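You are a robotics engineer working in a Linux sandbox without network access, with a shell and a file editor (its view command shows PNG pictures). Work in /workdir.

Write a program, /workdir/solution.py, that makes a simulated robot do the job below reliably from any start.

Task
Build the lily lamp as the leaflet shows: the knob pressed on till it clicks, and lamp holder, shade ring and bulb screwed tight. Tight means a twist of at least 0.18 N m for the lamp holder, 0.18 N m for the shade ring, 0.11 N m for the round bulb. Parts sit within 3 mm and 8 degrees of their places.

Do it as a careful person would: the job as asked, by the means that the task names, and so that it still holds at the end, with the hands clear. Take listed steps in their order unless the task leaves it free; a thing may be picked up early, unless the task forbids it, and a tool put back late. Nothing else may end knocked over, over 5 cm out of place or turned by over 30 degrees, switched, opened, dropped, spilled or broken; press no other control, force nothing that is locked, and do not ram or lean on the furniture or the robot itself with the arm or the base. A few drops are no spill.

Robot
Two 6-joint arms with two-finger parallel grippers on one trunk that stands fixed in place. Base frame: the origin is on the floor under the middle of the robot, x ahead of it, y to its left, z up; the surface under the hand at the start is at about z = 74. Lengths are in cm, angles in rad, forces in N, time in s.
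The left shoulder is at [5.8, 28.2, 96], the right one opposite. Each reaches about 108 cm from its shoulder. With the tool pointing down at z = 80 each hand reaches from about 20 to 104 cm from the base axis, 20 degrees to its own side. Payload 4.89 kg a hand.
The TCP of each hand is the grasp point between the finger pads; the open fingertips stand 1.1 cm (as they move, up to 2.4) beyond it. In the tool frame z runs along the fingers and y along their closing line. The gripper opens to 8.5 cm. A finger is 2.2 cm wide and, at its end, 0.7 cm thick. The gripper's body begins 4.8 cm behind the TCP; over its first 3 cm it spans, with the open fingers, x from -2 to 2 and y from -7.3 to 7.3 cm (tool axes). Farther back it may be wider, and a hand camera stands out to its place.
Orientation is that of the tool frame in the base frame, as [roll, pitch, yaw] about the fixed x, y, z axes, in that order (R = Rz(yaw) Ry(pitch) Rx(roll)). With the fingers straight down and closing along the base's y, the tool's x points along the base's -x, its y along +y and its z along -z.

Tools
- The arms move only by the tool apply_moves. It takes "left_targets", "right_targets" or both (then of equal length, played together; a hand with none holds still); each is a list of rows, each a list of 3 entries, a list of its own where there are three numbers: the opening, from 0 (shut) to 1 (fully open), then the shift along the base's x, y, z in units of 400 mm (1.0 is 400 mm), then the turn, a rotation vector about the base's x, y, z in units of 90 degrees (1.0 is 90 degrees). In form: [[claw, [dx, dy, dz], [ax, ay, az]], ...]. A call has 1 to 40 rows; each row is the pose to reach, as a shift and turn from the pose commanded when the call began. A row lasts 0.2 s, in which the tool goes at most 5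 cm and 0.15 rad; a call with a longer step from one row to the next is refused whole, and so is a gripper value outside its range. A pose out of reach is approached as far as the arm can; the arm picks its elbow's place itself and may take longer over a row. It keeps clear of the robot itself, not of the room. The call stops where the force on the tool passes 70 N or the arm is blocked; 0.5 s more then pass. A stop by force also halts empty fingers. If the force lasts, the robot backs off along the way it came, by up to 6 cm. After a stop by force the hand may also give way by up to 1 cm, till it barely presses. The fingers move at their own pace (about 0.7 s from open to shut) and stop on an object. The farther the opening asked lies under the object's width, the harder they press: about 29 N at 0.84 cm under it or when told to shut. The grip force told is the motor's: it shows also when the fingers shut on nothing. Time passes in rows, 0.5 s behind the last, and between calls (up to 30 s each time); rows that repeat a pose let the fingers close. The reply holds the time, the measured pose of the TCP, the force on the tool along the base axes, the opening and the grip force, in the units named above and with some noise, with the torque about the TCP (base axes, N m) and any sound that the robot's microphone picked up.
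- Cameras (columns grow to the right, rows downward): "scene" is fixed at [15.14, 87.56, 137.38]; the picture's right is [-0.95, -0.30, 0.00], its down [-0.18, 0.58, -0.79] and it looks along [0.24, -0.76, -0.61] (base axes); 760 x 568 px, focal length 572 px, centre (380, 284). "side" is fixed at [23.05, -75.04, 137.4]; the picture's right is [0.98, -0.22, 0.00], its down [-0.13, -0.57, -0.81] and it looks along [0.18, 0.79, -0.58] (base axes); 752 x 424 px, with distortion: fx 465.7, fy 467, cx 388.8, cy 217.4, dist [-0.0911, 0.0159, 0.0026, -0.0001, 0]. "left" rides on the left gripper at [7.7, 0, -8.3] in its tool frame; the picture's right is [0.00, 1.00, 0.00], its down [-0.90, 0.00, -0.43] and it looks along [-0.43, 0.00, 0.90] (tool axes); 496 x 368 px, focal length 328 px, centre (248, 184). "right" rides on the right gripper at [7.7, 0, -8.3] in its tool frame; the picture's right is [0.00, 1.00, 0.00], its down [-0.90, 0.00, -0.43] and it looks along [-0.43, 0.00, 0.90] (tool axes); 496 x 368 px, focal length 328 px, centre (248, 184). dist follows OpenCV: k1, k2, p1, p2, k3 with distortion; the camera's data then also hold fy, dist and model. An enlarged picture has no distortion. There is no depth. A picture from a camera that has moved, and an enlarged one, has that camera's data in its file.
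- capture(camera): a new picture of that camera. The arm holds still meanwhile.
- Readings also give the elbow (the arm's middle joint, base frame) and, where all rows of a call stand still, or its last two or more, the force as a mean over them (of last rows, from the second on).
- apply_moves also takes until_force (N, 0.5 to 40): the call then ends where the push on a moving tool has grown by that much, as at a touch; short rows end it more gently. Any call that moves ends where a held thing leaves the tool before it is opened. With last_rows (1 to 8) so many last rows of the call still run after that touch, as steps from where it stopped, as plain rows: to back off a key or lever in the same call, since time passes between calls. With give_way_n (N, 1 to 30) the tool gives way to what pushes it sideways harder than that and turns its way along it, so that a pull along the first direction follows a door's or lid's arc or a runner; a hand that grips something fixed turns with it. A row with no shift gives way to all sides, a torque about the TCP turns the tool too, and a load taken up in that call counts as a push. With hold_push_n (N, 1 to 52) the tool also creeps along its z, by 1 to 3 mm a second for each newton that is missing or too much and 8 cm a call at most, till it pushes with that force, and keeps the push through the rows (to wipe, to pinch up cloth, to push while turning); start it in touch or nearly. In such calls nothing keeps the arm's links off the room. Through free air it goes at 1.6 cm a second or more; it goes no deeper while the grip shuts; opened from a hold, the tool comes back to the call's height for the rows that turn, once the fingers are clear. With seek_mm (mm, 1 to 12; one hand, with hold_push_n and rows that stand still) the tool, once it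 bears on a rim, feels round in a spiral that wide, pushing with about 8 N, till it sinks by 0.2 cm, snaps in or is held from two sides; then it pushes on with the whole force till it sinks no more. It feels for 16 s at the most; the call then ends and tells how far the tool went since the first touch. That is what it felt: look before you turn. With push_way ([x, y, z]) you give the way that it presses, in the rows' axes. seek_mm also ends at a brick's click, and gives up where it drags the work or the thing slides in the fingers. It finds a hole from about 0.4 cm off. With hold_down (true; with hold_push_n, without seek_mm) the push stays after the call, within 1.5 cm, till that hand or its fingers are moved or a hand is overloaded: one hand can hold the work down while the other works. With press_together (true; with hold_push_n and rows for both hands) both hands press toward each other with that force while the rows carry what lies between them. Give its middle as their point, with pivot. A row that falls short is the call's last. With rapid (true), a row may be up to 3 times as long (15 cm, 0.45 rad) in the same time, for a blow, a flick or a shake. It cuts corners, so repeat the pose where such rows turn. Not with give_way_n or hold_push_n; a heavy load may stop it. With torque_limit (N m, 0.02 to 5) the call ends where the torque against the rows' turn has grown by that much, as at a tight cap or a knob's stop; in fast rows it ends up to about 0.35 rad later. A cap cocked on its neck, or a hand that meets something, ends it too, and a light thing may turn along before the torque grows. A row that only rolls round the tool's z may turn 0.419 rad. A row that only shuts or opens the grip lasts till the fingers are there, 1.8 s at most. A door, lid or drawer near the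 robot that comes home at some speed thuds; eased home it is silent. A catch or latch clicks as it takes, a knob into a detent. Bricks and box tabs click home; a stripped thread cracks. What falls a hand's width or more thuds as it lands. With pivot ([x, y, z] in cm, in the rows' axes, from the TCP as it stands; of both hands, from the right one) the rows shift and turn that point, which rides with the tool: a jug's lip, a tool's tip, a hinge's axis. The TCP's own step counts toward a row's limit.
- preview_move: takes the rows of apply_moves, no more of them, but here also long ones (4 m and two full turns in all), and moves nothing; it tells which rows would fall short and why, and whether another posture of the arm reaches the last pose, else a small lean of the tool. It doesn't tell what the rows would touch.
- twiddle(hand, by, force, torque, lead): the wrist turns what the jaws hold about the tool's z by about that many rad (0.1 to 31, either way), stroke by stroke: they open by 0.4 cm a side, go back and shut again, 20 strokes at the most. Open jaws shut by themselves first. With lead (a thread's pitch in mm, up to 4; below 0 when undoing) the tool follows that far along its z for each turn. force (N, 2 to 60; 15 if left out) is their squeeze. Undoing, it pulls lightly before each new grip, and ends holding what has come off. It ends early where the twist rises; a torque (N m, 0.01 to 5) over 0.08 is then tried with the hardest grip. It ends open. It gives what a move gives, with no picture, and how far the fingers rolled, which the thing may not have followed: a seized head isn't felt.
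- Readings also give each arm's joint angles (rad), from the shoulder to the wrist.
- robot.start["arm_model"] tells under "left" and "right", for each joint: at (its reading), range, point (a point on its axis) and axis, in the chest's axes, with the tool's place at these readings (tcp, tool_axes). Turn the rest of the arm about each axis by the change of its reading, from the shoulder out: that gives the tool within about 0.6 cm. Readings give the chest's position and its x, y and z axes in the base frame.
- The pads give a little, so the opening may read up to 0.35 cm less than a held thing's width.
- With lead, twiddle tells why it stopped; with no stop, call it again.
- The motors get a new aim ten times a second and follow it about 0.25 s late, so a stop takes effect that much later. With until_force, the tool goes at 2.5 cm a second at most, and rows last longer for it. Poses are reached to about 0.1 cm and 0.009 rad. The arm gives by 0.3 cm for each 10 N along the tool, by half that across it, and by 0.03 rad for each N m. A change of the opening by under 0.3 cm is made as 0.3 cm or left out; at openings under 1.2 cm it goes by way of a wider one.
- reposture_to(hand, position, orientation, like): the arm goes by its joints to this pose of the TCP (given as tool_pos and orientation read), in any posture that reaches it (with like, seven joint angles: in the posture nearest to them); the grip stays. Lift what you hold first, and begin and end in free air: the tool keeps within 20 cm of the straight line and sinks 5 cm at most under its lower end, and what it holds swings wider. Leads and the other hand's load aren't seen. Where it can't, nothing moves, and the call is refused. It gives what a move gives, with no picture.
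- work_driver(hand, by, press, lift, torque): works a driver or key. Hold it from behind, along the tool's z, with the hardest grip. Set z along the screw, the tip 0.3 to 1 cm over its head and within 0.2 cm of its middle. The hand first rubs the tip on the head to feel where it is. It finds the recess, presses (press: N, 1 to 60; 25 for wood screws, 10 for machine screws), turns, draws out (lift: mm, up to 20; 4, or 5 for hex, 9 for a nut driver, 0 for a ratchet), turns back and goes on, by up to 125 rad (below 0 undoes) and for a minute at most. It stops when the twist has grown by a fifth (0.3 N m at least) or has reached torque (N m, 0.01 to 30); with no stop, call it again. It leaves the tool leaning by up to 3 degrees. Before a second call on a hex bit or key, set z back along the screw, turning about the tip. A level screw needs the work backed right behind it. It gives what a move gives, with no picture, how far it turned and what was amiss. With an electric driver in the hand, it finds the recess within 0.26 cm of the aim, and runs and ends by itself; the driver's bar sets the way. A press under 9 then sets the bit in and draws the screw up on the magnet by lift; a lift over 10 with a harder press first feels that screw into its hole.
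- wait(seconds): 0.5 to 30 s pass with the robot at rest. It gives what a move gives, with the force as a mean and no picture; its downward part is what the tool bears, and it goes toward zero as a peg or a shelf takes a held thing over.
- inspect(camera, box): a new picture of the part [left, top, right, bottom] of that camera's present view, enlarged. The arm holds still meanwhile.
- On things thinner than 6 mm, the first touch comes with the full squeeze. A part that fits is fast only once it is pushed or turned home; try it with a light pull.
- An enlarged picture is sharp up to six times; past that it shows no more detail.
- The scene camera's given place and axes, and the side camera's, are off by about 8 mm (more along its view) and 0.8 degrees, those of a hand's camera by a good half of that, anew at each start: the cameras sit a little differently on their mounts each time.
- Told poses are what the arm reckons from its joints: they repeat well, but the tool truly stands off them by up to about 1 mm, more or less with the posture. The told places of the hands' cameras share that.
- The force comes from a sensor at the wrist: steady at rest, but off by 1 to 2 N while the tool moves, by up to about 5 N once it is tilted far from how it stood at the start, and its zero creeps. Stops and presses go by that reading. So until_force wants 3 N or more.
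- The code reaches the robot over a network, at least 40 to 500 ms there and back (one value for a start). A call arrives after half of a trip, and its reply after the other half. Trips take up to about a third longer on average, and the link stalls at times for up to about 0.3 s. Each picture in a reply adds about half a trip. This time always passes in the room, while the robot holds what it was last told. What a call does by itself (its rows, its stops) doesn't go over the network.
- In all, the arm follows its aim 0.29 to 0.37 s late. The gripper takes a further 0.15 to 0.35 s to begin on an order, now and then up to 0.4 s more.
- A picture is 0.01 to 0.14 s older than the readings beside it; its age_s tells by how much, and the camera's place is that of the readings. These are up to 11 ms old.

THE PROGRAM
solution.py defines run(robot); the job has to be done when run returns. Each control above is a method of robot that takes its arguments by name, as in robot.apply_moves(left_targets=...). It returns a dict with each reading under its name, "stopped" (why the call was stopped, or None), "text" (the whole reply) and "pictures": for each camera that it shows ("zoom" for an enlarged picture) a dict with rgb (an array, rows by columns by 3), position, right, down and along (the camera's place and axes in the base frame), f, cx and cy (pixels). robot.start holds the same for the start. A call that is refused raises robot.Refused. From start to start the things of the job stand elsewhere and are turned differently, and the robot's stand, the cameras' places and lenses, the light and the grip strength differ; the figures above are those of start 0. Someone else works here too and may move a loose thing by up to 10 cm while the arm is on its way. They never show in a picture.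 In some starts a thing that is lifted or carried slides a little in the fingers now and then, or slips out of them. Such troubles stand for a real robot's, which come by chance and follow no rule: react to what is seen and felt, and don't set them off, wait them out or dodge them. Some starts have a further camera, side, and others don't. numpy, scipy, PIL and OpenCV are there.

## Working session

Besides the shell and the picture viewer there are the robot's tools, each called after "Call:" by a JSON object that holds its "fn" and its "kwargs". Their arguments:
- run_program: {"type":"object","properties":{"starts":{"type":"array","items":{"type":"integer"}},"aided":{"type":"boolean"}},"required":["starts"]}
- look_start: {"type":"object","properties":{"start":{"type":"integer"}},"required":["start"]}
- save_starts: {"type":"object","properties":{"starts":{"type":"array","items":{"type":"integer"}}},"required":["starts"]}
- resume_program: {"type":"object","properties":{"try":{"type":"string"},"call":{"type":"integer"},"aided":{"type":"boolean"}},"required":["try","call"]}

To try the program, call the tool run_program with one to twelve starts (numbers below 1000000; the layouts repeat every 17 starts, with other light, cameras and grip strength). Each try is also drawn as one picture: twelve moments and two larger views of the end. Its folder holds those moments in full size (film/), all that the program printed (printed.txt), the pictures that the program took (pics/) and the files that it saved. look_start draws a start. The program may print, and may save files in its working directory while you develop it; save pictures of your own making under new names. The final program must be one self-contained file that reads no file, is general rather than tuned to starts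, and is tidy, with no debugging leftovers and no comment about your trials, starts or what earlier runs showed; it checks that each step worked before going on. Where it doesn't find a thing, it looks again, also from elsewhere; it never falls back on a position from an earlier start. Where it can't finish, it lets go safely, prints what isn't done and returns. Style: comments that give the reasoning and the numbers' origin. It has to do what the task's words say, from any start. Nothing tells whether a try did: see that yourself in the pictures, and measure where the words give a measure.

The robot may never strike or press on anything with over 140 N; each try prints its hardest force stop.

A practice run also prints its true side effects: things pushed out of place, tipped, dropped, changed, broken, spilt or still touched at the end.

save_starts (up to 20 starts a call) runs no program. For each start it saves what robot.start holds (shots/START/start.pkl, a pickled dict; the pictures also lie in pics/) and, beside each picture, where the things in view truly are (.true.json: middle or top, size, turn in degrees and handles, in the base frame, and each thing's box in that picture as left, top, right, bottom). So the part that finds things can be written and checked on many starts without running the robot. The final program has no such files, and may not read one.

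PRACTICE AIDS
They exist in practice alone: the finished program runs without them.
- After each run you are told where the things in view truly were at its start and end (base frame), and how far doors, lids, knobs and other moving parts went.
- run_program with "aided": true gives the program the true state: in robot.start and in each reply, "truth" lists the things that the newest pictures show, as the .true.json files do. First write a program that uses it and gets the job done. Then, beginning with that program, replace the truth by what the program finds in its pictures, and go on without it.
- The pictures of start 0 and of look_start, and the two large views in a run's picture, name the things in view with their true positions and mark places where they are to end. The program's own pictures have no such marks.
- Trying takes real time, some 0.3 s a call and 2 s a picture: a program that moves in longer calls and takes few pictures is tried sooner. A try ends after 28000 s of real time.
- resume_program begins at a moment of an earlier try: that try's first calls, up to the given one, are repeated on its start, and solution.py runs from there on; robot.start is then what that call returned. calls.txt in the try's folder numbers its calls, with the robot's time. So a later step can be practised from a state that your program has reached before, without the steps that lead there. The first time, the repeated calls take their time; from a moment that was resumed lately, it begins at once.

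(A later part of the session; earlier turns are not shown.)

```bash
cd /workdir; cat dev/src/60_bench.py
```

```text
# --------------------------------------------------------------------- the leaflet

class Step:
    """A step of the leaflet. Heights are those of the part's underside over the foot's: where it sits,
    and where it first meets a rim or its thread. Its turn (degrees) is set ahead by the drag that is
    to come. A screwed part has a twist that the task asks for and a twist to aim at."""

    def __init__(self, kind, height, entry, yaw=0, drag=0, place=(0, 0), twist=None):
        self.kind, self.twist, self.depth, self.drag = kind, twist, entry - height, drag * DEG
        self.seat = upright((*place, height), (yaw + drag) * DEG)


# The turns are read off the leaflet's view from above, relative to the knob. Screwing the holder and
# the ring drags the parts under them along by a few degrees, the topmost most.
# The twists aim at least 0.06 N m over what is asked, four times the noise in reading them. The holder
# gets the most: ring and bulb pass their twist on to it, and if it gave way it would take the whorls round.
HOLDER_TOP = 14.2 + HOLDER.height
STEPS = [Step(KNOB, FOOT_TOP, FOOT_TOP + SHAFT_LENGTH, place=SHAFT[:2]),
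         Step(SLEEVE, 2.2, ROD_TOP), Step(LEAF, 5.0, ROD_TOP, yaw=200, drag=1),
         Step(SLEEVE, 6.2, ROD_TOP), Step(LEAF, 9.0, ROD_TOP, yaw=20, drag=2),
         Step(SLEEVE, 10.2, ROD_TOP), Step(CALYX, 13.0, ROD_TOP, drag=2),
         Step(HOLDER, 14.2, 14.7, twist=(0.18, 0.34)),
         Step(LARGE, 14.8, HOLDER_TOP, drag=2), Step(MEDIUM, 16.0, HOLDER_TOP, yaw=30, drag=2.5),
         Step(SMALL, 17.2, HOLDER_TOP, drag=3.5),
         Step(RING, 18.4, 18.9, twist=(0.18, 0.245)), Step(BULB, 17.5, 18.35, twist=(0.11, 0.17))]

# Large parts of a plain colour are looked for first, so that they can't be taken for smaller ones.
SEARCH_ORDER = (*WHORLS, CALYX, LEAF, BULB, HOLDER, RING, KNOB, SLEEVE)

# From here, beside its parking place, the right hand's camera can be turned on any place over the board.
LOOKOUT = np.array([46.0, -60.0, 112.0])


# ------------------------------------------------------------ looking at the bench

class Hand(Arm):
    """An arm with its camera, and with its load: a thing whose pose is told in the tool's frame."""

    def __init__(self, link, side):
        super().__init__(link, side)
        self.camera, self.load = Camera(), None
        self.home = self.rolled(pose(PARKING * self.mirror) @ FINGERS_DOWN, 0)

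    def held(self, tool):
        return Thing(self.load.kind, tool @ self.load.pose)

    def look(self, at=None, half=None):
        """A picture; if a place is given, enlarged to reach half cm above and below it."""
        if at is None:
            picture = self.link.call("capture", camera=self.side)["pictures"][self.side]
        else:
            seen = carry(inverse(self.pose @ self.camera.mount), at)
            size = PICTURE_SIZE * np.clip(2 * PICTURE_FOCAL * half / seen[2] / PICTURE_SIZE[1], 1 / SHARPEST_ZOOM, 1)
            corner = np.clip((PICTURE_SIZE - size) / 2 + PICTURE_FOCAL * seen[:2] / seen[2], 0, PICTURE_SIZE - size)
            box = np.concatenate([corner, corner + size]).astype(int).tolist()
            picture = self.link.call("inspect", camera=self.side, box=box)["pictures"]["zoom"]
        return View(self.camera, picture, self.pose, self.gap)

    def gaze(self, at, distance, bearing, slant, pixel=(248, 130)):
        """The tool's pose for a look at a place, from a bearing and so far off the upright. The
        usual pixel lies clear of the fingers, 16 degrees from their direction."""
        T = upright((0, 0, 0), bearing + np.pi) @ spin(y=16 * DEG - slant) @ FINGERS_DOWN
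        ray = unit(np.append((pixel - PICTURE_SIZE / 2) / PICTURE_FOCAL, 1))
        return shift(*(at - carry(T @ self.camera.mount, distance * ray))) @ T


class Bench:
    """What is known of the board, the lamp and the loose parts, and the looks that find it out."""

    def __init__(self, link):
        self.hands = [Hand(link, side) for side in ("left", "right")]
        self.board = self.foot = None
        self.mounted = []           # the parts on the lamp, in the foot's frame
        self.loose = []
        self.sighted_by = None      # the hand that has last measured the lamp's place
        self.astray = False         # whether the lamp wasn't where it was expected

    @property
    def lamp(self):
        return assembled(self.foot, self.mounted)

    @property
    def fixtures(self):
        return [Thing(kind, self.board @ T) for kind, T in FIXTURES]

    @property
    def stand(self):
        return self.fixtures[0]

    @property
    def coming(self):
        """The next step's part in its place, as a list. It is kept clear of, as it may already be there."""
        return [Thing(step.kind, self.foot @ step.seat) for step in STEPS[len(self.mounted):][:1]]

    def others(self, thing):
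        return [other for other in self.lamp + self.coming + self.fixtures + self.loose if other is not thing]

    def around(self, thing, loose):
        """The things that may hide this one or be taken for it; not the foot, if it lies on that."""
        on_foot = int(norm((thing.middle - self.foot[:3, 3])[:2]) < FOOT_RADIUS)
        return [other for other in self.lamp[on_foot:] + self.fixtures + loose
                if other is not thing and norm(other.middle - thing.middle) < 25]

    def missing(self, kind):
        """How many parts of a kind are still needed and haven't been found."""
        return (sum(step.kind is kind for step in STEPS[len(self.mounted):])
                - sum(thing.kind is kind for thing in self.loose))

    # ---- getting about

    def travel(self, hand, B):
        """Straight up, across and straight down to B. The way across is over the lamp's top,
        so it stays free even if somebody has moved things. The other hand makes room first."""
        for other in self.hands:
            if other is not hand:
                self.park(other)
        self.cross(hand, B)

    def park(self, hand):
        if norm(hand.pose[:3, 3] - hand.home[:3, 3]) > 2:
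            self.cross(hand, hand.home)

    def cross(self, hand, B):
        """Takes the first free way to B that is all within the arm's reach, or else the one that is most so."""
        A, room = hand.pose, Room(self.board, [], self.lamp + self.coming + self.loose)
        below = max(T[2, 3] - hand.held(T).cloud()[:, 2].min() for T in (A, B)) if hand.load else 0
        lowest = max(thing.cloud()[:, 2].max() for thing in self.lamp + self.coming) + max(below, 3) + 2

        def free(T):
            return (room.hand_room(T, hand.gap) > 1 and room.clears(hand, T)
                    and (not hand.load or room.room_for(hand.held(T).cloud(0.6)) > 1))

        ways = []
        for height in lowest + np.arange(0, 25, 4):
            for (up, out), (down, back) in itertools.product(hand.climbs(A, height), hand.climbs(B, height)):
                across = hand.arc((up + out)[-1], (down + back)[-1])
                if across and all(map(free, out + across + back)):
                    ways.append(up + out + across + (down + back)[-2::-1] + [B])
                    if all(map(hand.reaches, ways[-1])):
                        return hand.follow(ways[-1])
        if not ways:
            raise OutOfReach(f"the {hand.side} arm has no free way")
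        return hand.follow(min(ways, key=lambda way: sum(not hand.reaches(T) for T in way)))

    def close_views(self, hands, at, half, marks, screens, slant):
        """Two enlarged pictures of a place by one hand, from at least 28 degrees apart. The marks should show
        past the screens; the first picture is taken near the given slant. The hand stays back where it must."""
        room, options = Room(self.board, [], self.others(None)), []
        tilts, bearings = np.arange(0, 60, 15) * DEG, np.arange(0, 360, 30) * DEG
        for hand, back, tilt, bearing in itertools.product(hands, (0, 10, 20), tilts, bearings):
            T = hand.gaze(at, max(24, 3 * half) + back, bearing, tilt)
            if hand.reaches(T):
                to_camera = inverse(T @ hand.camera.mount)
                unseen = hidden(carry(to_camera, marks), triangles_of([thing.model for thing in screens], to_camera))
                options.append((3 * unseen.mean() + 0.06 * back + 0.02 * hand.sign * at[1], tilt, hand, T))
        views, roll = [], 0.0
        for wanted in (slant, 30 * DEG):
            options.sort(key=lambda o: o[0] + abs(o[1] - wanted) + 0.1 * abs(o[2].roll_at(o[3]) - roll))
            for _, _, hand, T in options:
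                way = unit((T @ hand.camera.mount)[:3, 3] - at)
                if any(view.camera is not hand.camera or way @ unit(view.eye[:3, 3] - at) > np.cos(28 * DEG)
                       for view in views):
                    continue
                if all(room.suits(hand, X) and room.hand_room(X, hand.gap) > 2.5 for X in above(T, (0, 4, 8))):
                    with contextlib.suppress(OutOfReach):
                        self.travel(hand, T)
                        views.append(hand.look(at, half))
                        roll = hand.roll
                        break
        return views

    def side_view(self, hand, at, half):
        """A picture of what a hand holds, which the other hand takes from its own side."""
        other = next(other for other in self.hands if other is not hand)
        way = LOOKOUT * other.mirror - at
        T = other.gaze(at, norm(way), np.arctan2(way[1], way[0]), np.arccos(unit(way)[2]))
        other.swing(T)
        view = other.look(at, half)
        other.swing(other.home)
        return view

    # ---- the first look

    def find_workplace(self):
        """Finds the board and the foot from high above, where nothing can be in the arms' way."""
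        for x in (56, 44, 68):
            views = []
            for hand in self.hands:
                T = hand.gaze(np.array([x, 4 - 24 * hand.sign, BOARD_LEVEL]), 66, -hand.sign * np.pi / 2, 0)
                hand.go(raised(hand.pose, 112))
                hand.swing(T)
                views.append(hand.look())
            self.board = find_board(views)
            if self.board is not None:
                for view in views:
                    balance(view, self.board)
                self.foot = find_lamp(views, self.board, [], 0.0)
            if self.foot is not None:
                return
        raise Setback("the board with the lamp's foot isn't to be seen")

    def calibrate_camera(self, hand):
        """Six looks at the foot, at other rolls, distances, slants and places in the picture."""
        at, views = carry(self.foot, 6 * UP), []
        room = Room(self.board, [], self.lamp)
        looks = ((-2.4, 27, 16, (248, 130)), (-0.8, 36, 16, (130, 110)), (0.8, 27, 16, (330, 130)),
                 (2.4, 36, 16, (248, 170)), (0, 30, 36, (248, 130)), (0, 30, -4, (248, 130)))
        for roll, distance, slant, pixel in looks:
            side = hand.rolled(pose(at + 20 * UP) @ FINGERS_DOWN, roll)[:3, 0]
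            T = hand.gaze(at, distance, np.arctan2(side[1], side[0]), slant * DEG, pixel)
            T = raised(T, BOARD_LEVEL + ROD_TOP + 6)
            if room.suits(hand, T) and room.hand_room(T, hand.gap) > 2:
                self.travel(hand, T)
                views.append(hand.look(at, 8))
        if len(views) < 3:
            raise Setback(f"the {hand.side} arm can't get over the foot")
        foot, _ = calibrate(views, self.foot, (1.0, 0.6, 0.3, 0.15))
        foot, worth = calibrate(views, find_lamp_yaw(views, self.board, foot, []), (0.15, 0.07, 0.04))
        if worth < 0.45:
            hand.camera.mount, self.foot = NOMINAL_MOUNT, None
            raise Setback(f"the foot's pictures don't fit the {hand.side} camera")
        self.foot, self.sighted_by = foot, hand

    # ---- taking stock

    def survey(self, places, height):
        """Pictures straight down on these places of the board's frame."""
        views = []
        for x, y in places:
            at = carry(self.board, (x, y, 0))
            hand = self.hands[int(y < 0)]
            for bearing in hand.sign * np.array([-90, 180, 90, 0]) * DEG:
                T = hand.gaze(at, height, bearing, 0)
                if hand.reaches(T):
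                    self.travel(hand, T)
                    views.append(hand.look())
                    break
        return views

    def lamp_views(self, hand):
        """Close pictures that show the knob's place and the lamp's top, if any can."""
        things = self.lamp + self.coming
        top = max(ROD_TOP, *(thing.pose[2, 3] - BOARD_LEVEL + thing.kind.height for thing in things))
        marks = carry(self.foot, [SHAFT + 1.8 * UP, (0, 0, top + 0.2)])
        return self.close_views([hand], carry(self.foot, 0.5 * top * UP), 0.7 * top, marks, things, 30 * DEG)

    def sight_lamp(self, hand, screens=()):
        """Measures the lamp's place with the hand that is to work on it, so that most
        of that arm's own error cancels. Gives the pictures."""
        views, foot = self.lamp_views(hand), self.foot
        if self.astray:
            foot, _ = fit_lamp(views, foot, [], [], (1, 1, 0.01, 0.01), (1.0, 0.6, 0.3, 0.15))
            foot = find_lamp_yaw(views, self.board, foot, self.mounted)
        foot, worth = fit_lamp(views, foot, self.mounted, [thing.model for thing in screens],
                               (0.3, 0.3, 0.003, 0.05), (0.4, 0.2, 0.1, 0.05))
        self.correct_foot(foot, len(worth) > 50 and worth.mean() > 0.4)
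        self.sighted_by = hand
        return views

    def correct_foot(self, foot, fits):
        """Takes a new measure of the foot's pose. Two pictures tell its turn by the knob, and only to about
        2 degrees, far worse than the six of the calibration. So a smaller change is taken for noise."""
        self.astray = not fits
        if self.astray:
            raise Setback("the lamp isn't where it was")
        turn = wrap(yaw_of(foot) - yaw_of(self.foot))
        told = bool(self.mounted) and abs(turn) > 2.5 * DEG
        self.foot = upright((*foot[:2, 3], BOARD_LEVEL), yaw_of(self.foot) + turn * told)

    def find_threaded(self, views, rises=(0,)):
        """The next step's part if close pictures of the lamp show it there, at whatever turn and
        at one of these heights over its place; else None."""
        part, screens, best, found = self.coming[0], [thing.model for thing in self.lamp], 0.0, None
        for rise, turn in itertools.product(rises, np.arange(0, part.kind.period + 1e-6, 12 * DEG)):
            seen, worth = fit_thing(Thing(part.kind, part.pose @ upright(rise * UP, turn)), views, screens,
                                    (0.1, 0.1, 0.3, 0.03, 0.03, 0.1), (0.5, 0.3, 0.15, 0.08, 0.05))
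            # Either test alone can be passed by what is on the lamp already.
            if worth > 0.38 and tilt_of(seen.pose) < 6 * DEG and norm((seen.pose - part.pose)[:2, 3]) < 0.4:
                share = colour_share(seen, views, self.board, screens)
                if share > 0.35 and worth + share > best:
                    best, found = worth + share, Thing(part.kind, seen.pose, threaded=True)
            if best > 1.3:
                break
        return found

    def examine(self, guess, beside, known):
        """A loose part's exact pose from close by, or None if it isn't there. known are the parts as they were."""
        cloud, near = guess.cloud(0.6), self.around(guess, beside)
        views = self.close_views(self.hands, guess.middle, guess.kind.shape.radius + 1.5,
                                 cloud[::len(cloud) // 30 + 1], self.lamp + near, 0.0)
        thing = measure(guess, views, self.board, near) if len(views) == 2 else None
        if thing and thing.kind.reversible and thing.pose[:3, 2] @ self.top_of(thing, known) < 0:
            return thing.upended()
        return thing

    def top_of(self, thing, known):
        """Roughly where the top of a part points that looks the same from both ends; it should go on the way
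        up that it was laid out. It points as it last did; if the part is new, upward, or away from the board
        that it has toppled off."""
        axis = thing.pose[:3, 2]
        like = [other for other in known if other.kind is thing.kind and abs(other.pose[:3, 2] @ axis) > 0.7]
        if like:
            return min(like, key=lambda other: norm(other.middle - thing.middle)).pose[:3, 2]
        place = carry(inverse(self.board), thing.middle)[:2]
        return UP + self.board[:3, :2] @ unit(place - np.clip(place, -BOARD_HALF, BOARD_HALF))

    def take_stock(self):
        """Finds the lamp and measures all parts that are still to go onto it. What a
        round of pictures doesn't show is sought in the next, from other places."""
        known, self.loose, step = self.loose, [], STEPS[len(self.mounted)]
        rounds = (([(-4, y) for y in (42, 24, 6, -6, -24, -42)], 42),
                  ([(x, y) for y in (50, 30, 12, -12, -30, -50) for x in (-16, 10)], 42),
                  ([(x, y) for y in (60, 20, -20, -60) for x in (-10, 20)], 56))
        for number, (places, height) in enumerate(rounds):
            views = self.survey(places, height)
            if number == 0:
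                self.board = fit_board(views, self.board, (1.0, 0.4, 0.2))
                close = self.find_lamp_again(views)
                self.loose += filter(None, [self.find_threaded(close)])
            elif number == 1 and self.missing(step.kind):       # it may be stuck on its way down
                self.loose += filter(None, [self.find_threaded(close, np.arange(0.8, step.depth + 0.4, 0.8))])
            guesses, lamp = [], self.lamp[int(number > 0):]     # from the second round on, also on the foot
            for kind in filter(self.missing, SEARCH_ORDER):
                guesses += search(views, kind, self.missing(kind), self.board, lamp + self.loose + guesses)
            guesses.sort(key=lambda guess: guess.middle[1])
            while guesses:
                thing = self.examine(guesses.pop(), self.loose + guesses, known)
                if thing:
                    self.loose.append(thing)
            if len(self.loose) >= len(STEPS) - len(self.mounted):
                return

    def find_lamp_again(self, views):
        """Finds the lamp in pictures from above, measures its place, and gives the close pictures of it."""
        foot = find_lamp(views, self.board, self.mounted, yaw_of(self.foot))
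        if foot is None and self.astray:
            raise Setback("the lamp isn't to be seen")
        foot = self.foot if foot is None else foot      # the close pictures will tell
        hand = self.hands[int(foot[1, 3] < 0)]
        if self.astray or norm(foot[:2, 3] - self.foot[:2, 3]) > 1.5:
            self.foot, self.astray = foot, bool(self.mounted)
            if not self.mounted:    # only the calibration tells the turn as finely as the knob needs it
                self.calibrate_camera(hand)
        return self.sight_lamp(hand, self.coming)
```

```bash
cd /workdir; sed -n 1,230p dev/src/70_build.py
```

```text
# ------------------------------------------------------------------------ building

ATTEMPTS = 5        # at each step
HOVER = 3.0         # how high over its way in a held part is measured
STROKE = 2.75       # the roll on either side of a screwing stroke; 40 rows of ROW_TURN allow 2.8
STROKE_PUSH = 4     # keeps a part on its thread, and the foot on the board
RISEN = 0.1         # a twist (N m) that is twice what a free thread takes
ON_TIP = 85 * DEG   # the tilt at which a leaf stands on its tip, some 20 degrees short of its balance


def on_tip(T, tilt):
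    """The pose of a leaf at T when it is tilted to this angle on its tip, which stays over its place on the board."""
    tip = LEAF.shape.points[LEAF.shape.points[:, 0].argmax()]
    axes = rot((0, 0, np.arctan2(-T[0, 1], T[1, 1]))) @ rot((0, tilt, 0))
    return resting(LEAF, axes, carry(T, tip) + axes @ (LEAF.shape.middle - tip), BOARD_LEVEL).pose


class Builder:
    """Takes the parts and puts them onto the lamp."""

    def __init__(self, robot):
        self.link = Link(robot)
        self.bench = Bench(self.link)
        self.tried = []         # plans that have been begun; after a setback another grip is chosen
        self.taken = None       # the part in hand, as it lay

    # ---- choosing

    def plan(self, thing, goals, straight=False):
        bench = self.bench
        rest = [other for other in bench.loose if other is not thing]
        fast = bench.lamp + bench.fixtures
        return best_plan(bench.hands, thing, goals, Room(bench.board, [thing], rest + fast),
                         Room(bench.board, fast, rest), Room(bench.board, [], bench.lamp), straight, self.tried)

    def free_spots(self, thing):
        """Three places on the board with room for a thing and the hand, roomy and near ones first."""
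        bench = self.bench
        tree = cKDTree(np.vstack([other.cloud(0.6)[:, :2] for other in bench.others(thing)]))
        places = carry(bench.board, [(x, y, 0) for x in np.arange(-10, 11, 2) for y in np.arange(-36, 37, 2)])
        room = np.minimum(tree.query(places[:, :2])[0] - thing.kind.shape.radius, 8)
        # With the tool upright an arm can't come within 28 cm of its base.
        out = np.min([norm((places - hand.base)[:, :2]) for hand in bench.hands], axis=0) > 34
        spots = []
        for i in np.argsort(0.05 * norm(places - thing.middle) - room):
            if room[i] > 1.5 and out[i] and all(norm(places[i] - spot) > 6 for spot in spots + [thing.middle]):
                spots.append(places[i])
        return spots[:3]

    def resting_poses(self, thing):
        """Ways to leave a thing, each with a choice of turns: upright if that can be, else as it lies now, and
        then best with its top away from the robot, where the hand has room to lean over it. One grip can't
        right a part that is upside down, so that is laid on its side instead, and a leaf stood on its tip."""
        kind, spots, tilt = thing.kind, self.free_spots(thing), tilt_of(thing.pose)
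        standing = ([Thing(kind, self.bench.stand.pose)] if kind is BULB
                    else [resting(kind, np.eye(3), spot, BOARD_LEVEL) for spot in spots])
        axes = rot((0, kind.lying, 0)) if tilt > 135 * DEG else squared(thing)[:3, :3]
        lying = [resting(kind, axes, spot, BOARD_LEVEL) for spot in spots if tilt > 10 * DEG]

        def turns(left):
            return [left.swivelled(turn * UP).pose for turn in np.arange(0, 360, 15) * DEG]

        yield from map(turns, standing)
        if kind is LEAF and tilt > ON_TIP:
            yield from ([on_tip(T, ON_TIP) for T in turns(left)] for left in standing)
        else:
            yield from filter(None, ([T for T in turns(left) if T[0, 2] > 0.5] for left in lying))
            yield from map(turns, lying)

    def detour(self, thing):
        """A plan that leaves a thing in the open, where it is easier to take, or None."""
        return next(filter(None, (self.plan(thing, goals) for goals in self.resting_poses(thing))), None)

    # ---- taking and putting down

    def take(self, plan):
        """Takes a part up, after a last look on the way down: somebody may have moved it."""
        bench, hand, thing = self.bench, plan.arm, plan.thing
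        known = min(bench.loose, key=lambda other: norm(other.middle - thing.middle))
        self.tried.append(plan)
        hand.set_fingers(width_of(thing.kind) + PLAY)
        bench.travel(hand, way_in(plan.pick, thing.threaded)[0])
        screens = [other.model for other in bench.around(known, bench.loose)]
        view = hand.look(thing.middle, thing.kind.shape.radius + 1.5)
        seen, worth = fit_thing(thing, [view], screens, (0.2, 0.2, 0.003, 0.001, 0.001, 0.03), (0.3, 0.15, 0.08, 0.05))
        if worth < 0.4 or colour_share(seen, [view], bench.board, screens) < 0.3:
            raise Setback(f"the {thing.kind.name} isn't where it was")
        P = seen.pose @ inverse(thing.pose) @ plan.pick
        start, near, over = way_in(P, thing.threaded)
        try:
            stopped = hand.play(hand.line(hand.pose, near, 0.5) + hand.line(near, over, 0.5) + hand.line(over, P, 0.25),
                                until_force=4)
            if stopped and norm(hand.pose[:3, 3] - P[:3, 3]) > 0.25:
                raise Setback(f"the hand touched something on its way to the {thing.kind.name}")
            held = inverse(hand.pose) @ seen.pose
            hand.set_fingers(0)
            # The pads give by up to 0.3, and a hub that is caught 10 degrees askew is 0.15 wider.
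            if not -0.3 < hand.gap - width_of(thing.kind) < 0.13:
                hand.set_fingers(width_of(thing.kind) + PLAY)
                raise Setback(f"the fingers didn't get the {thing.kind.name}")
            hand.load, self.taken = Thing(thing.kind, shift(y=-carry(held, grip_centre(thing.kind))[1]) @ held), thing
            bench.loose.remove(known)
        finally:
            back = over if norm(hand.pose[:3, 3] - P[:3, 3]) < 2 else hand.pose
            hand.follow(hand.line(hand.pose, back, 0.7) + hand.line(back, start, 2))

    @staticmethod
    def check_grip(hand, kind):
        if hand.gap < width_of(kind) - 0.4:
            hand.load = None
            raise Setback(f"the {kind.name} isn't between the fingers")

    def measure_load(self, hand):
        """Measures how the part sits in the fingers: it may have slid or swung since it was taken."""
        bench, part = self.bench, hand.held(hand.pose)
        self.check_grip(hand, part.kind)
        own = hand.look(part.middle, part.kind.shape.radius + 1)
        side = bench.side_view(hand, part.middle, part.kind.shape.radius + 1)
        seen, worth = fit_load(part, own, side, [thing.model for thing in bench.lamp + [bench.stand]])
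        if worth < (0.38 if part.kind in WHORLS else 0.46):     # three quarters of what a true fit is worth
            raise Setback(f"the {part.kind.name} doesn't sit in the fingers as it was taken")
        hand.load = Thing(part.kind, inverse(own.tool) @ seen.pose)

    def check_slip(self, hand, planned, goal):
        """If the part has slid or swung in the fingers, hand and arm go where they weren't planned to.
        The fingers may stand out under the ring, say, and would take the whorl there round with them."""
        bench, slip = self.bench, inverse(planned) @ hand.load.pose
        room = Room(bench.board, bench.lamp + bench.fixtures, bench.loose)
        if (norm(slip[:3, 3]) > 0.3 or tilt_of(slip) > 5 * DEG) and not room.allows(hand, shift(z=0.4) @ goal):
            raise Setback(f"the {hand.load.kind.name} has moved too far in the fingers")

    def lower(self, hand, goal, depth=0.0):
        """Brings the held part down till it touches at a goal that lies so deep under a rim that
        it has to pass. Tells whether it got there.

        A stop takes effect a quarter of a second late, so the steps are short where a touch is
        expected: the foot tips over at 4 N sideways on the rod's top. The bores leave less play
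        than the arm's own error, so a part that catches on the rim is felt in."""
        kind = hand.load.kind

        def height():
            return hand.held(hand.pose).pose[2, 3] - goal[2, 3]

        def sink(to, force, step):
            touched = height() > to and hand.feel(to - height(), force, step)
            self.check_grip(hand, kind)
            return touched

        hand.go(raised(goal @ inverse(hand.load.pose), hand.pose[2, 3]))
        if depth and (sink(depth + 0.5, 3.5, 0.4) or sink(depth - 0.7, 3.5, 0.1)):
            if height() > depth + 0.5:      # that isn't the rim, so nothing may be forced
                return False
            if kind is KNOB:    # it is tight from the shaft's top on, and clicks at 10 to 20 N
                sink(-2.2, 25, 0.1)
                if self.link.clicked:
                    return True
            else:
                hand.seek(4)
            self.measure_load(hand)     # a part that swings in the fingers feels as if it sank
            entered = height() < depth - 0.45 and tilt_of(hand.held(hand.pose).pose) < 12 * DEG
            if kind is KNOB or not entered:     # the knob is pressed home after the fingers have let go
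                return entered
        sink(0.5, 10 if depth else 3.5, 0.4)
        return sink(-0.7, 4, 0.1) and (not depth or height() < 0.6)

    @staticmethod
    def release(hand, kind):
        """Opens the fingers and draws them straight up."""
        hand.set_fingers(width_of(kind) + PLAY)
        hand.load = None
        hand.go(shift(z=3) @ hand.pose, 1.0)

    def depth_of(self, goal):
        """How deep a place to leave a part lies under a rim: only the bulb's stand has one."""
        return STAND.height if norm(goal[:3, 3] - self.bench.stand.pose[:3, 3]) < 1 else 0.0

    @staticmethod
    def lay_leaf(hand, goal):
        """Draws the hub of a leaf that stands on its tip back and down, while the tool comes upright.
        The leaf swings between the pads till it lies on its blade, at about 20 degrees."""
        start, hub = hand.pose, carry(hand.load.pose, grip_centre(LEAF))
        lean, path = between(start[:3, 2], -UP), []
        for share in np.linspace(0, 1, 25)[1:]:
            place = carry(on_tip(goal, ON_TIP + share * (20 * DEG - ON_TIP)), grip_centre(LEAF))
            path.append(pose(place, rot(share * lean) @ start[:3, :3]) @ pose(-hub))
        hand.play(path)
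        hand.feel(-1.0, 4, 0.1)
        return on_tip(goal, 0)

    def set_down(self, hand, goal):
        """Leaves the held part at a place on the board, among the loose parts. Tells whether it came to rest there."""
        kind = hand.load.kind
        if not self.lower(hand, goal, self.depth_of(goal)):
            return False
        if kind is LEAF and np.isclose(tilt_of(goal), ON_TIP):
            goal = self.lay_leaf(hand, goal)
        self.release(hand, kind)
        self.bench.loose.append(Thing(kind, goal))
        return True

    def move_aside(self, plan):
        """Moves a part to another place on the board, or the bulb into its stand."""
        bench, hand, name = self.bench, plan.arm, plan.thing.kind.name
        self.take(plan)
        planned = hand.load.pose
        bench.travel(hand, shift(z=self.depth_of(plan.goal) + HOVER) @ plan.goal @ inverse(planned))
        self.measure_load(hand)
        self.check_slip(hand, planned, plan.goal)
        if not self.set_down(hand, plan.goal):
            raise Setback(f"the {name} doesn't come to rest in its place")
        *rest, left = bench.loose
        seen = bench.examine(left, rest, [left])
        if seen is None:
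            raise Setback(f"the {name} isn't where it was put down")
        bench.loose[-1] = seen

    def put_down(self, hand):
        """Leaves the held part at the first free place that its grip allows, or else where it came from."""
        bench, kind = self.bench, hand.load.kind
        room = Room(bench.board, bench.fixtures, bench.lamp + bench.loose)
        places = (next((goal for goal in goals if room.allows(hand, goal)), None)
                  for goals in self.resting_poses(self.taken))
        for goal in itertools.chain((goal for goal in places if goal is not None), [self.taken.pose]):
            with contextlib.suppress(OutOfReach):
                bench.travel(hand, shift(z=self.depth_of(goal) + HOVER) @ goal @ inverse(hand.load.pose))
                if self.set_down(hand, goal):
                    return
        raise Setback(f"there is no place to put the {kind.name} down")
```

```bash
cd /workdir; sed -n 231,460p dev/src/70_build.py
```

```text
    def empty_hands(self):
        for hand in self.bench.hands:
            if hand.load:
                hand.set_fingers(0)
                if hand.gap > width_of(hand.load.kind) - 0.4:
                    self.put_down(hand)
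            hand.load = None
            if hand.opening == 0:
                hand.set_fingers(hand.gap + PLAY)

    # ---- pressing and screwing

    def press(self, hand, step):
        """Presses the knob home with shut fingertips, as it would only slide between the pads."""
        bench = self.bench
        top, room = carry(bench.foot @ step.seat, KNOB.height * UP), Room(bench.board, bench.lamp[:1], bench.loose)
        # The tool leans a little, so that only one edge of the fingertips meets the knob's middle.
        poses = [pose(top) @ spin(z=way) @ spin(y=lean) @ FINGERS_DOWN @ shift(x=1.1 * np.sign(lean), z=-tip_reach(0))
                 for lean in (10 * DEG, -10 * DEG, 20 * DEG, -20 * DEG) for way in np.arange(0, 360, 30) * DEG]
        poses = [T for T in poses if room.suits(hand, T) and room.way_room(above(T), 0) > 1]
        if not poses:
            raise Setback("the knob can't be reached from above")
        hand.set_fingers(0)
        bench.travel(hand, shift(z=1.5) @ poses[0])
        # Push fits take up to 30 N, under which the arm gives 1 to 2 cm.
        hand.feel(-4.5, 35, 0.1)
        hand.go(shift(z=3) @ hand.pose, 1.0)

    @staticmethod
    def turn_about(hand, centre, angle, **options):
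        """Turns the tool about the upright through a centre, clockwise from above for a positive angle."""
        start, count = hand.pose, int(np.ceil(abs(angle) / ROW_TURN))
        return hand.play([pose(centre) @ spin(z=-angle * (i + 1) / count) @ pose(-centre) @ start
                          for i in range(count)], **options)

    def stroke(self, hand, centre):
        """Turns as far as the wrist goes, under a light push. Tells whether the twist has risen."""
        return bool(self.turn_about(hand, centre, STROKE - hand.roll, hold_push_n=STROKE_PUSH, torque_limit=RISEN))

    def start_thread(self, hand, step, goal):
        """Sets the held part onto its thread and turns it. Tells whether it then withstands a pull
        of 5 N, half of what would lift the lamp."""
        entry = shift(z=step.depth) @ goal
        # A part that stands on the rim instead would be thrown off by the turning.
        if not self.lower(hand, entry) or abs(hand.held(hand.pose).pose[2, 3] - entry[2, 3]) > 0.4:
            return False
        self.stroke(hand, goal[:3, 3])
        self.check_grip(hand, step.kind)
        return hand.feel(0.8, STROKE_PUSH + 5, 0.1)

    def tighten(self, hand, step, centre):
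        """Grips, and turns in small steps with a reading at rest after each, since a stop by torque
        comes up to 0.35 rad late. Gives the greatest twist, as a mean of three readings."""
        zero = np.mean([self.link.call("wait", seconds=0.5)[f"{hand.side}_moment"][2] for _ in range(4)])
        hand.set_fingers(0)
        # The foot slips on the board at 0.3 N m; this push of about 8 N nearly doubles that.
        hand.play([shift(z=-0.25) @ hand.pose])
        readings, twists = [0.0, 0.0], []
        for _ in range(45):
            self.turn_about(hand, centre, 0.028)
            readings.append(hand.read("moment")[2] - zero)
            twists.append(np.mean(readings[-3:]))
            # If it hasn't risen for ten steps, the fingers are slipping, or the part isn't down yet.
            if twists[-1] > step.twist[1] or (len(twists) > 15 and twists[-1] < twists[-11] + 0.02):
                break
        return max(twists)

    def screw(self, hand, step):
        """Turns a part down in strokes till the twist rises, and tightens it. The threads take up to five turns."""
        kind, seat, risen = step.kind, self.bench.foot @ step.seat, False
        T = seat @ grip(kind, 0, 0, GRIPS[kind][1][0] + 0.2, False)
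        if norm(hand.pose[:3, 3] - T[:3, 3]) > 5:
            hand.set_fingers(width_of(kind) + PLAY)
            self.bench.travel(hand, hand.rolled(shift(z=3) @ T, -STROKE))
        for _ in range(10):
            hand.set_fingers(width_of(kind) + PLAY)
            hand.go(hand.rolled(T, hand.roll), 0.5)
            hand.twist(-STROKE - hand.roll)
            hand.go(hand.rolled(T, -STROKE))
            twist = self.tighten(hand, step, seat[:3, 3]) if risen else 0.0
            if twist > step.twist[0] + 0.04:
                return self.release(hand, kind)
            if twist < RISEN:       # a part that is nearly tight gets only a new grip; a stroke would overdo it
                hand.set_fingers(0)
                self.check_grip(hand, kind)
                risen = self.stroke(hand, seat[:3, 3])
        raise Setback(f"the {kind.name} doesn't get tight")

    # ---- the steps

    def plan_step(self, step):
        """The best way to do a step. If there is none, the part or a neighbour is first moved aside."""
        bench = self.bench
        for _ in range(4):
            things = [thing for thing in bench.loose if thing.kind is step.kind]
            things = [thing for thing in things if thing.threaded] or things
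            if not things:
                raise Setback(f"the {step.kind.name} isn't to be seen")
            plans = [self.plan(thing, alike(step.kind, bench.foot @ step.seat), bool(step.twist)) for thing in things]
            if any(plans):
                return min(filter(None, plans), key=lambda plan: plan.cost)
            gaps = {other: cKDTree(things[0].cloud(0.6)).query(other.cloud(0.6))[0].min() for other in bench.loose}
            neighbours = [other for other in sorted(gaps, key=gaps.get) if gaps[other] < 6 and other not in things]
            plan = next(filter(None, map(self.detour, things + neighbours)), None)
            if plan:
                self.move_aside(plan)
            elif self.tried:        # only grips that have been tried are left
                self.tried.clear()
            else:
                break
        raise Setback(f"the {step.kind.name} can't be taken as it lies")

    def aim_at_lamp(self, hand, step):
        """A last look past the held part, from almost the posture in which it goes on."""
        bench = self.bench
        view = hand.look(carry(bench.foot, 0.5 * (step.seat[2, 3] + step.depth) * UP), 8)
        foot, worth = fit_lamp([view], bench.foot, bench.mounted, [hand.held(hand.pose).model],
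                               (0.1, 0.1, 0.003, 0.001), (0.2, 0.1, 0.05))
        if len(worth) > 50:
            bench.correct_foot(foot, worth.mean() > 0.3)

    def put_on(self, step):
        """Takes a step's part and leaves it on the lamp. Gives the hand that did it."""
        bench = self.bench
        plan = self.plan_step(step)
        hand, seat = plan.arm, inverse(bench.foot) @ plan.goal
        if step.kind is KNOB:       # only the calibration tells the foot's turn finely enough to hit the shaft
            bench.calibrate_camera(hand)
        elif bench.sighted_by is not hand:
            bench.sight_lamp(hand)
        self.take(plan)
        planned = hand.load.pose
        if step.twist:
            seat = seat @ spin(z=hand.roll_at(bench.foot @ seat @ inverse(hand.load.pose)) + STROKE)
        for _ in range(3):
            bench.travel(hand, shift(z=step.depth + HOVER) @ bench.foot @ seat @ inverse(hand.load.pose))
            self.measure_load(hand)
            self.aim_at_lamp(hand, step)
            goal = bench.foot @ seat
            self.check_slip(hand, planned, goal)
            if self.start_thread(hand, step, goal) if step.twist else self.lower(hand, goal, step.depth):
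                self.release(hand, step.kind)
                return hand
        # Upside down the ring sinks onto the whorls without meeting its thread; nothing else tells that.
        if step.kind is RING and hand.held(hand.pose).pose[2, 3] - goal[2, 3] < 0.2:
            hand.load, self.taken = hand.load.upended(), self.taken.upended()
        raise Setback(f"the {step.kind.name} doesn't go on")

    def mount(self, step):
        """Does one step of the leaflet and checks it in close pictures."""
        bench, kind = self.bench, step.kind
        # A part that may already be fast on the lamp is never lifted again: the lamp would come along.
        begun = [thing for thing in bench.loose if thing.threaded and (step.twist or kind is KNOB)]
        if begun:
            hand = bench.sighted_by
            bench.loose.remove(begun[0])
        else:
            self.link.clicked = False
            hand = self.put_on(step)
        if step.twist:
            self.screw(hand, step)
            bench.sighted_by = None     # the foot may have gone along a little
        elif kind is KNOB and not self.link.clicked:
            self.press(hand, step)
        self.confirm(hand, step)
        bench.mounted.append(Thing(kind, step.seat))

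    def confirm(self, hand, step):
        """Looks whether a step's part sits within a part of what the task allows: 3 mm and 8 degrees."""
        bench, kind = self.bench, step.kind
        part = bench.find_threaded(bench.lamp_views(hand))
        if part is None:
            raise Setback(f"the {kind.name} isn't on the lamp")
        off = inverse(bench.foot @ step.seat) @ part.pose
        if abs(off[2, 3]) > 0.25 or (kind.period and abs(wrap(yaw_of(off), kind.period)) > 3.5 * DEG):
            raise Setback(f"the {kind.name} doesn't sit right")
        return part

    def get_ready(self):
        bench = self.bench
        self.empty_hands()
        if bench.foot is None:
            bench.find_workplace()
        for hand in bench.hands:
            if hand.camera.mount is NOMINAL_MOUNT:
                bench.calibrate_camera(hand)
        bench.take_stock()

    def step_back(self):
        """Takes the hands well away from the lamp, and tells which petals a last look finds turned."""
        bench, hand = self.bench, self.bench.hands[0]
        self.empty_hands()
        if bench.foot is None:
            return []
        bench.park(hand)
        things = bench.lamp
        views = bench.close_views([hand], carry(bench.foot, 12 * UP), 15, carry(bench.foot, [SHAFT]), things, 45 * DEG)
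        turned_off = []
        for part, step in zip(things[1:], STEPS):
            if part.kind in WHORLS:
                screens = [other.model for other in things if other is not part]
                seen, _ = fit_thing(part, views, screens, (0.1, 0.1, 0.1, 0.01, 0.01, 0.2), (0.8, 0.4, 0.2, 0.1))
                if abs(yaw_of(inverse(part.pose) @ seen.pose) + step.drag) > 8 * DEG:
                    turned_off.append(part.kind.name)
        return turned_off

    def build(self):
        """Goes through the steps. After a setback it frees its hands and looks at everything anew."""
        bench, setbacks = self.bench, [0] * len(STEPS)
        while len(bench.mounted) < len(STEPS) and max(setbacks) < ATTEMPTS:
            try:
                self.get_ready()
                while len(bench.mounted) < len(STEPS):
                    self.mount(STEPS[len(bench.mounted)])
            except MISHAPS as setback:
                setbacks[len(bench.mounted)] += 1
                print(f"Step {len(bench.mounted) + 1}: {setback}.")
        left = [step.kind.name for step in STEPS[len(bench.mounted):]]
        try:
            left += [f"{name} (turned too far)" for name in self.step_back()]
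        except MISHAPS as setback:
            print(f"While clearing the hands: {setback}.")
        print("Not done: " + ", ".join(left) + "." if left else "The lamp is built.")


def run(robot):
    Builder(robot).build()
```

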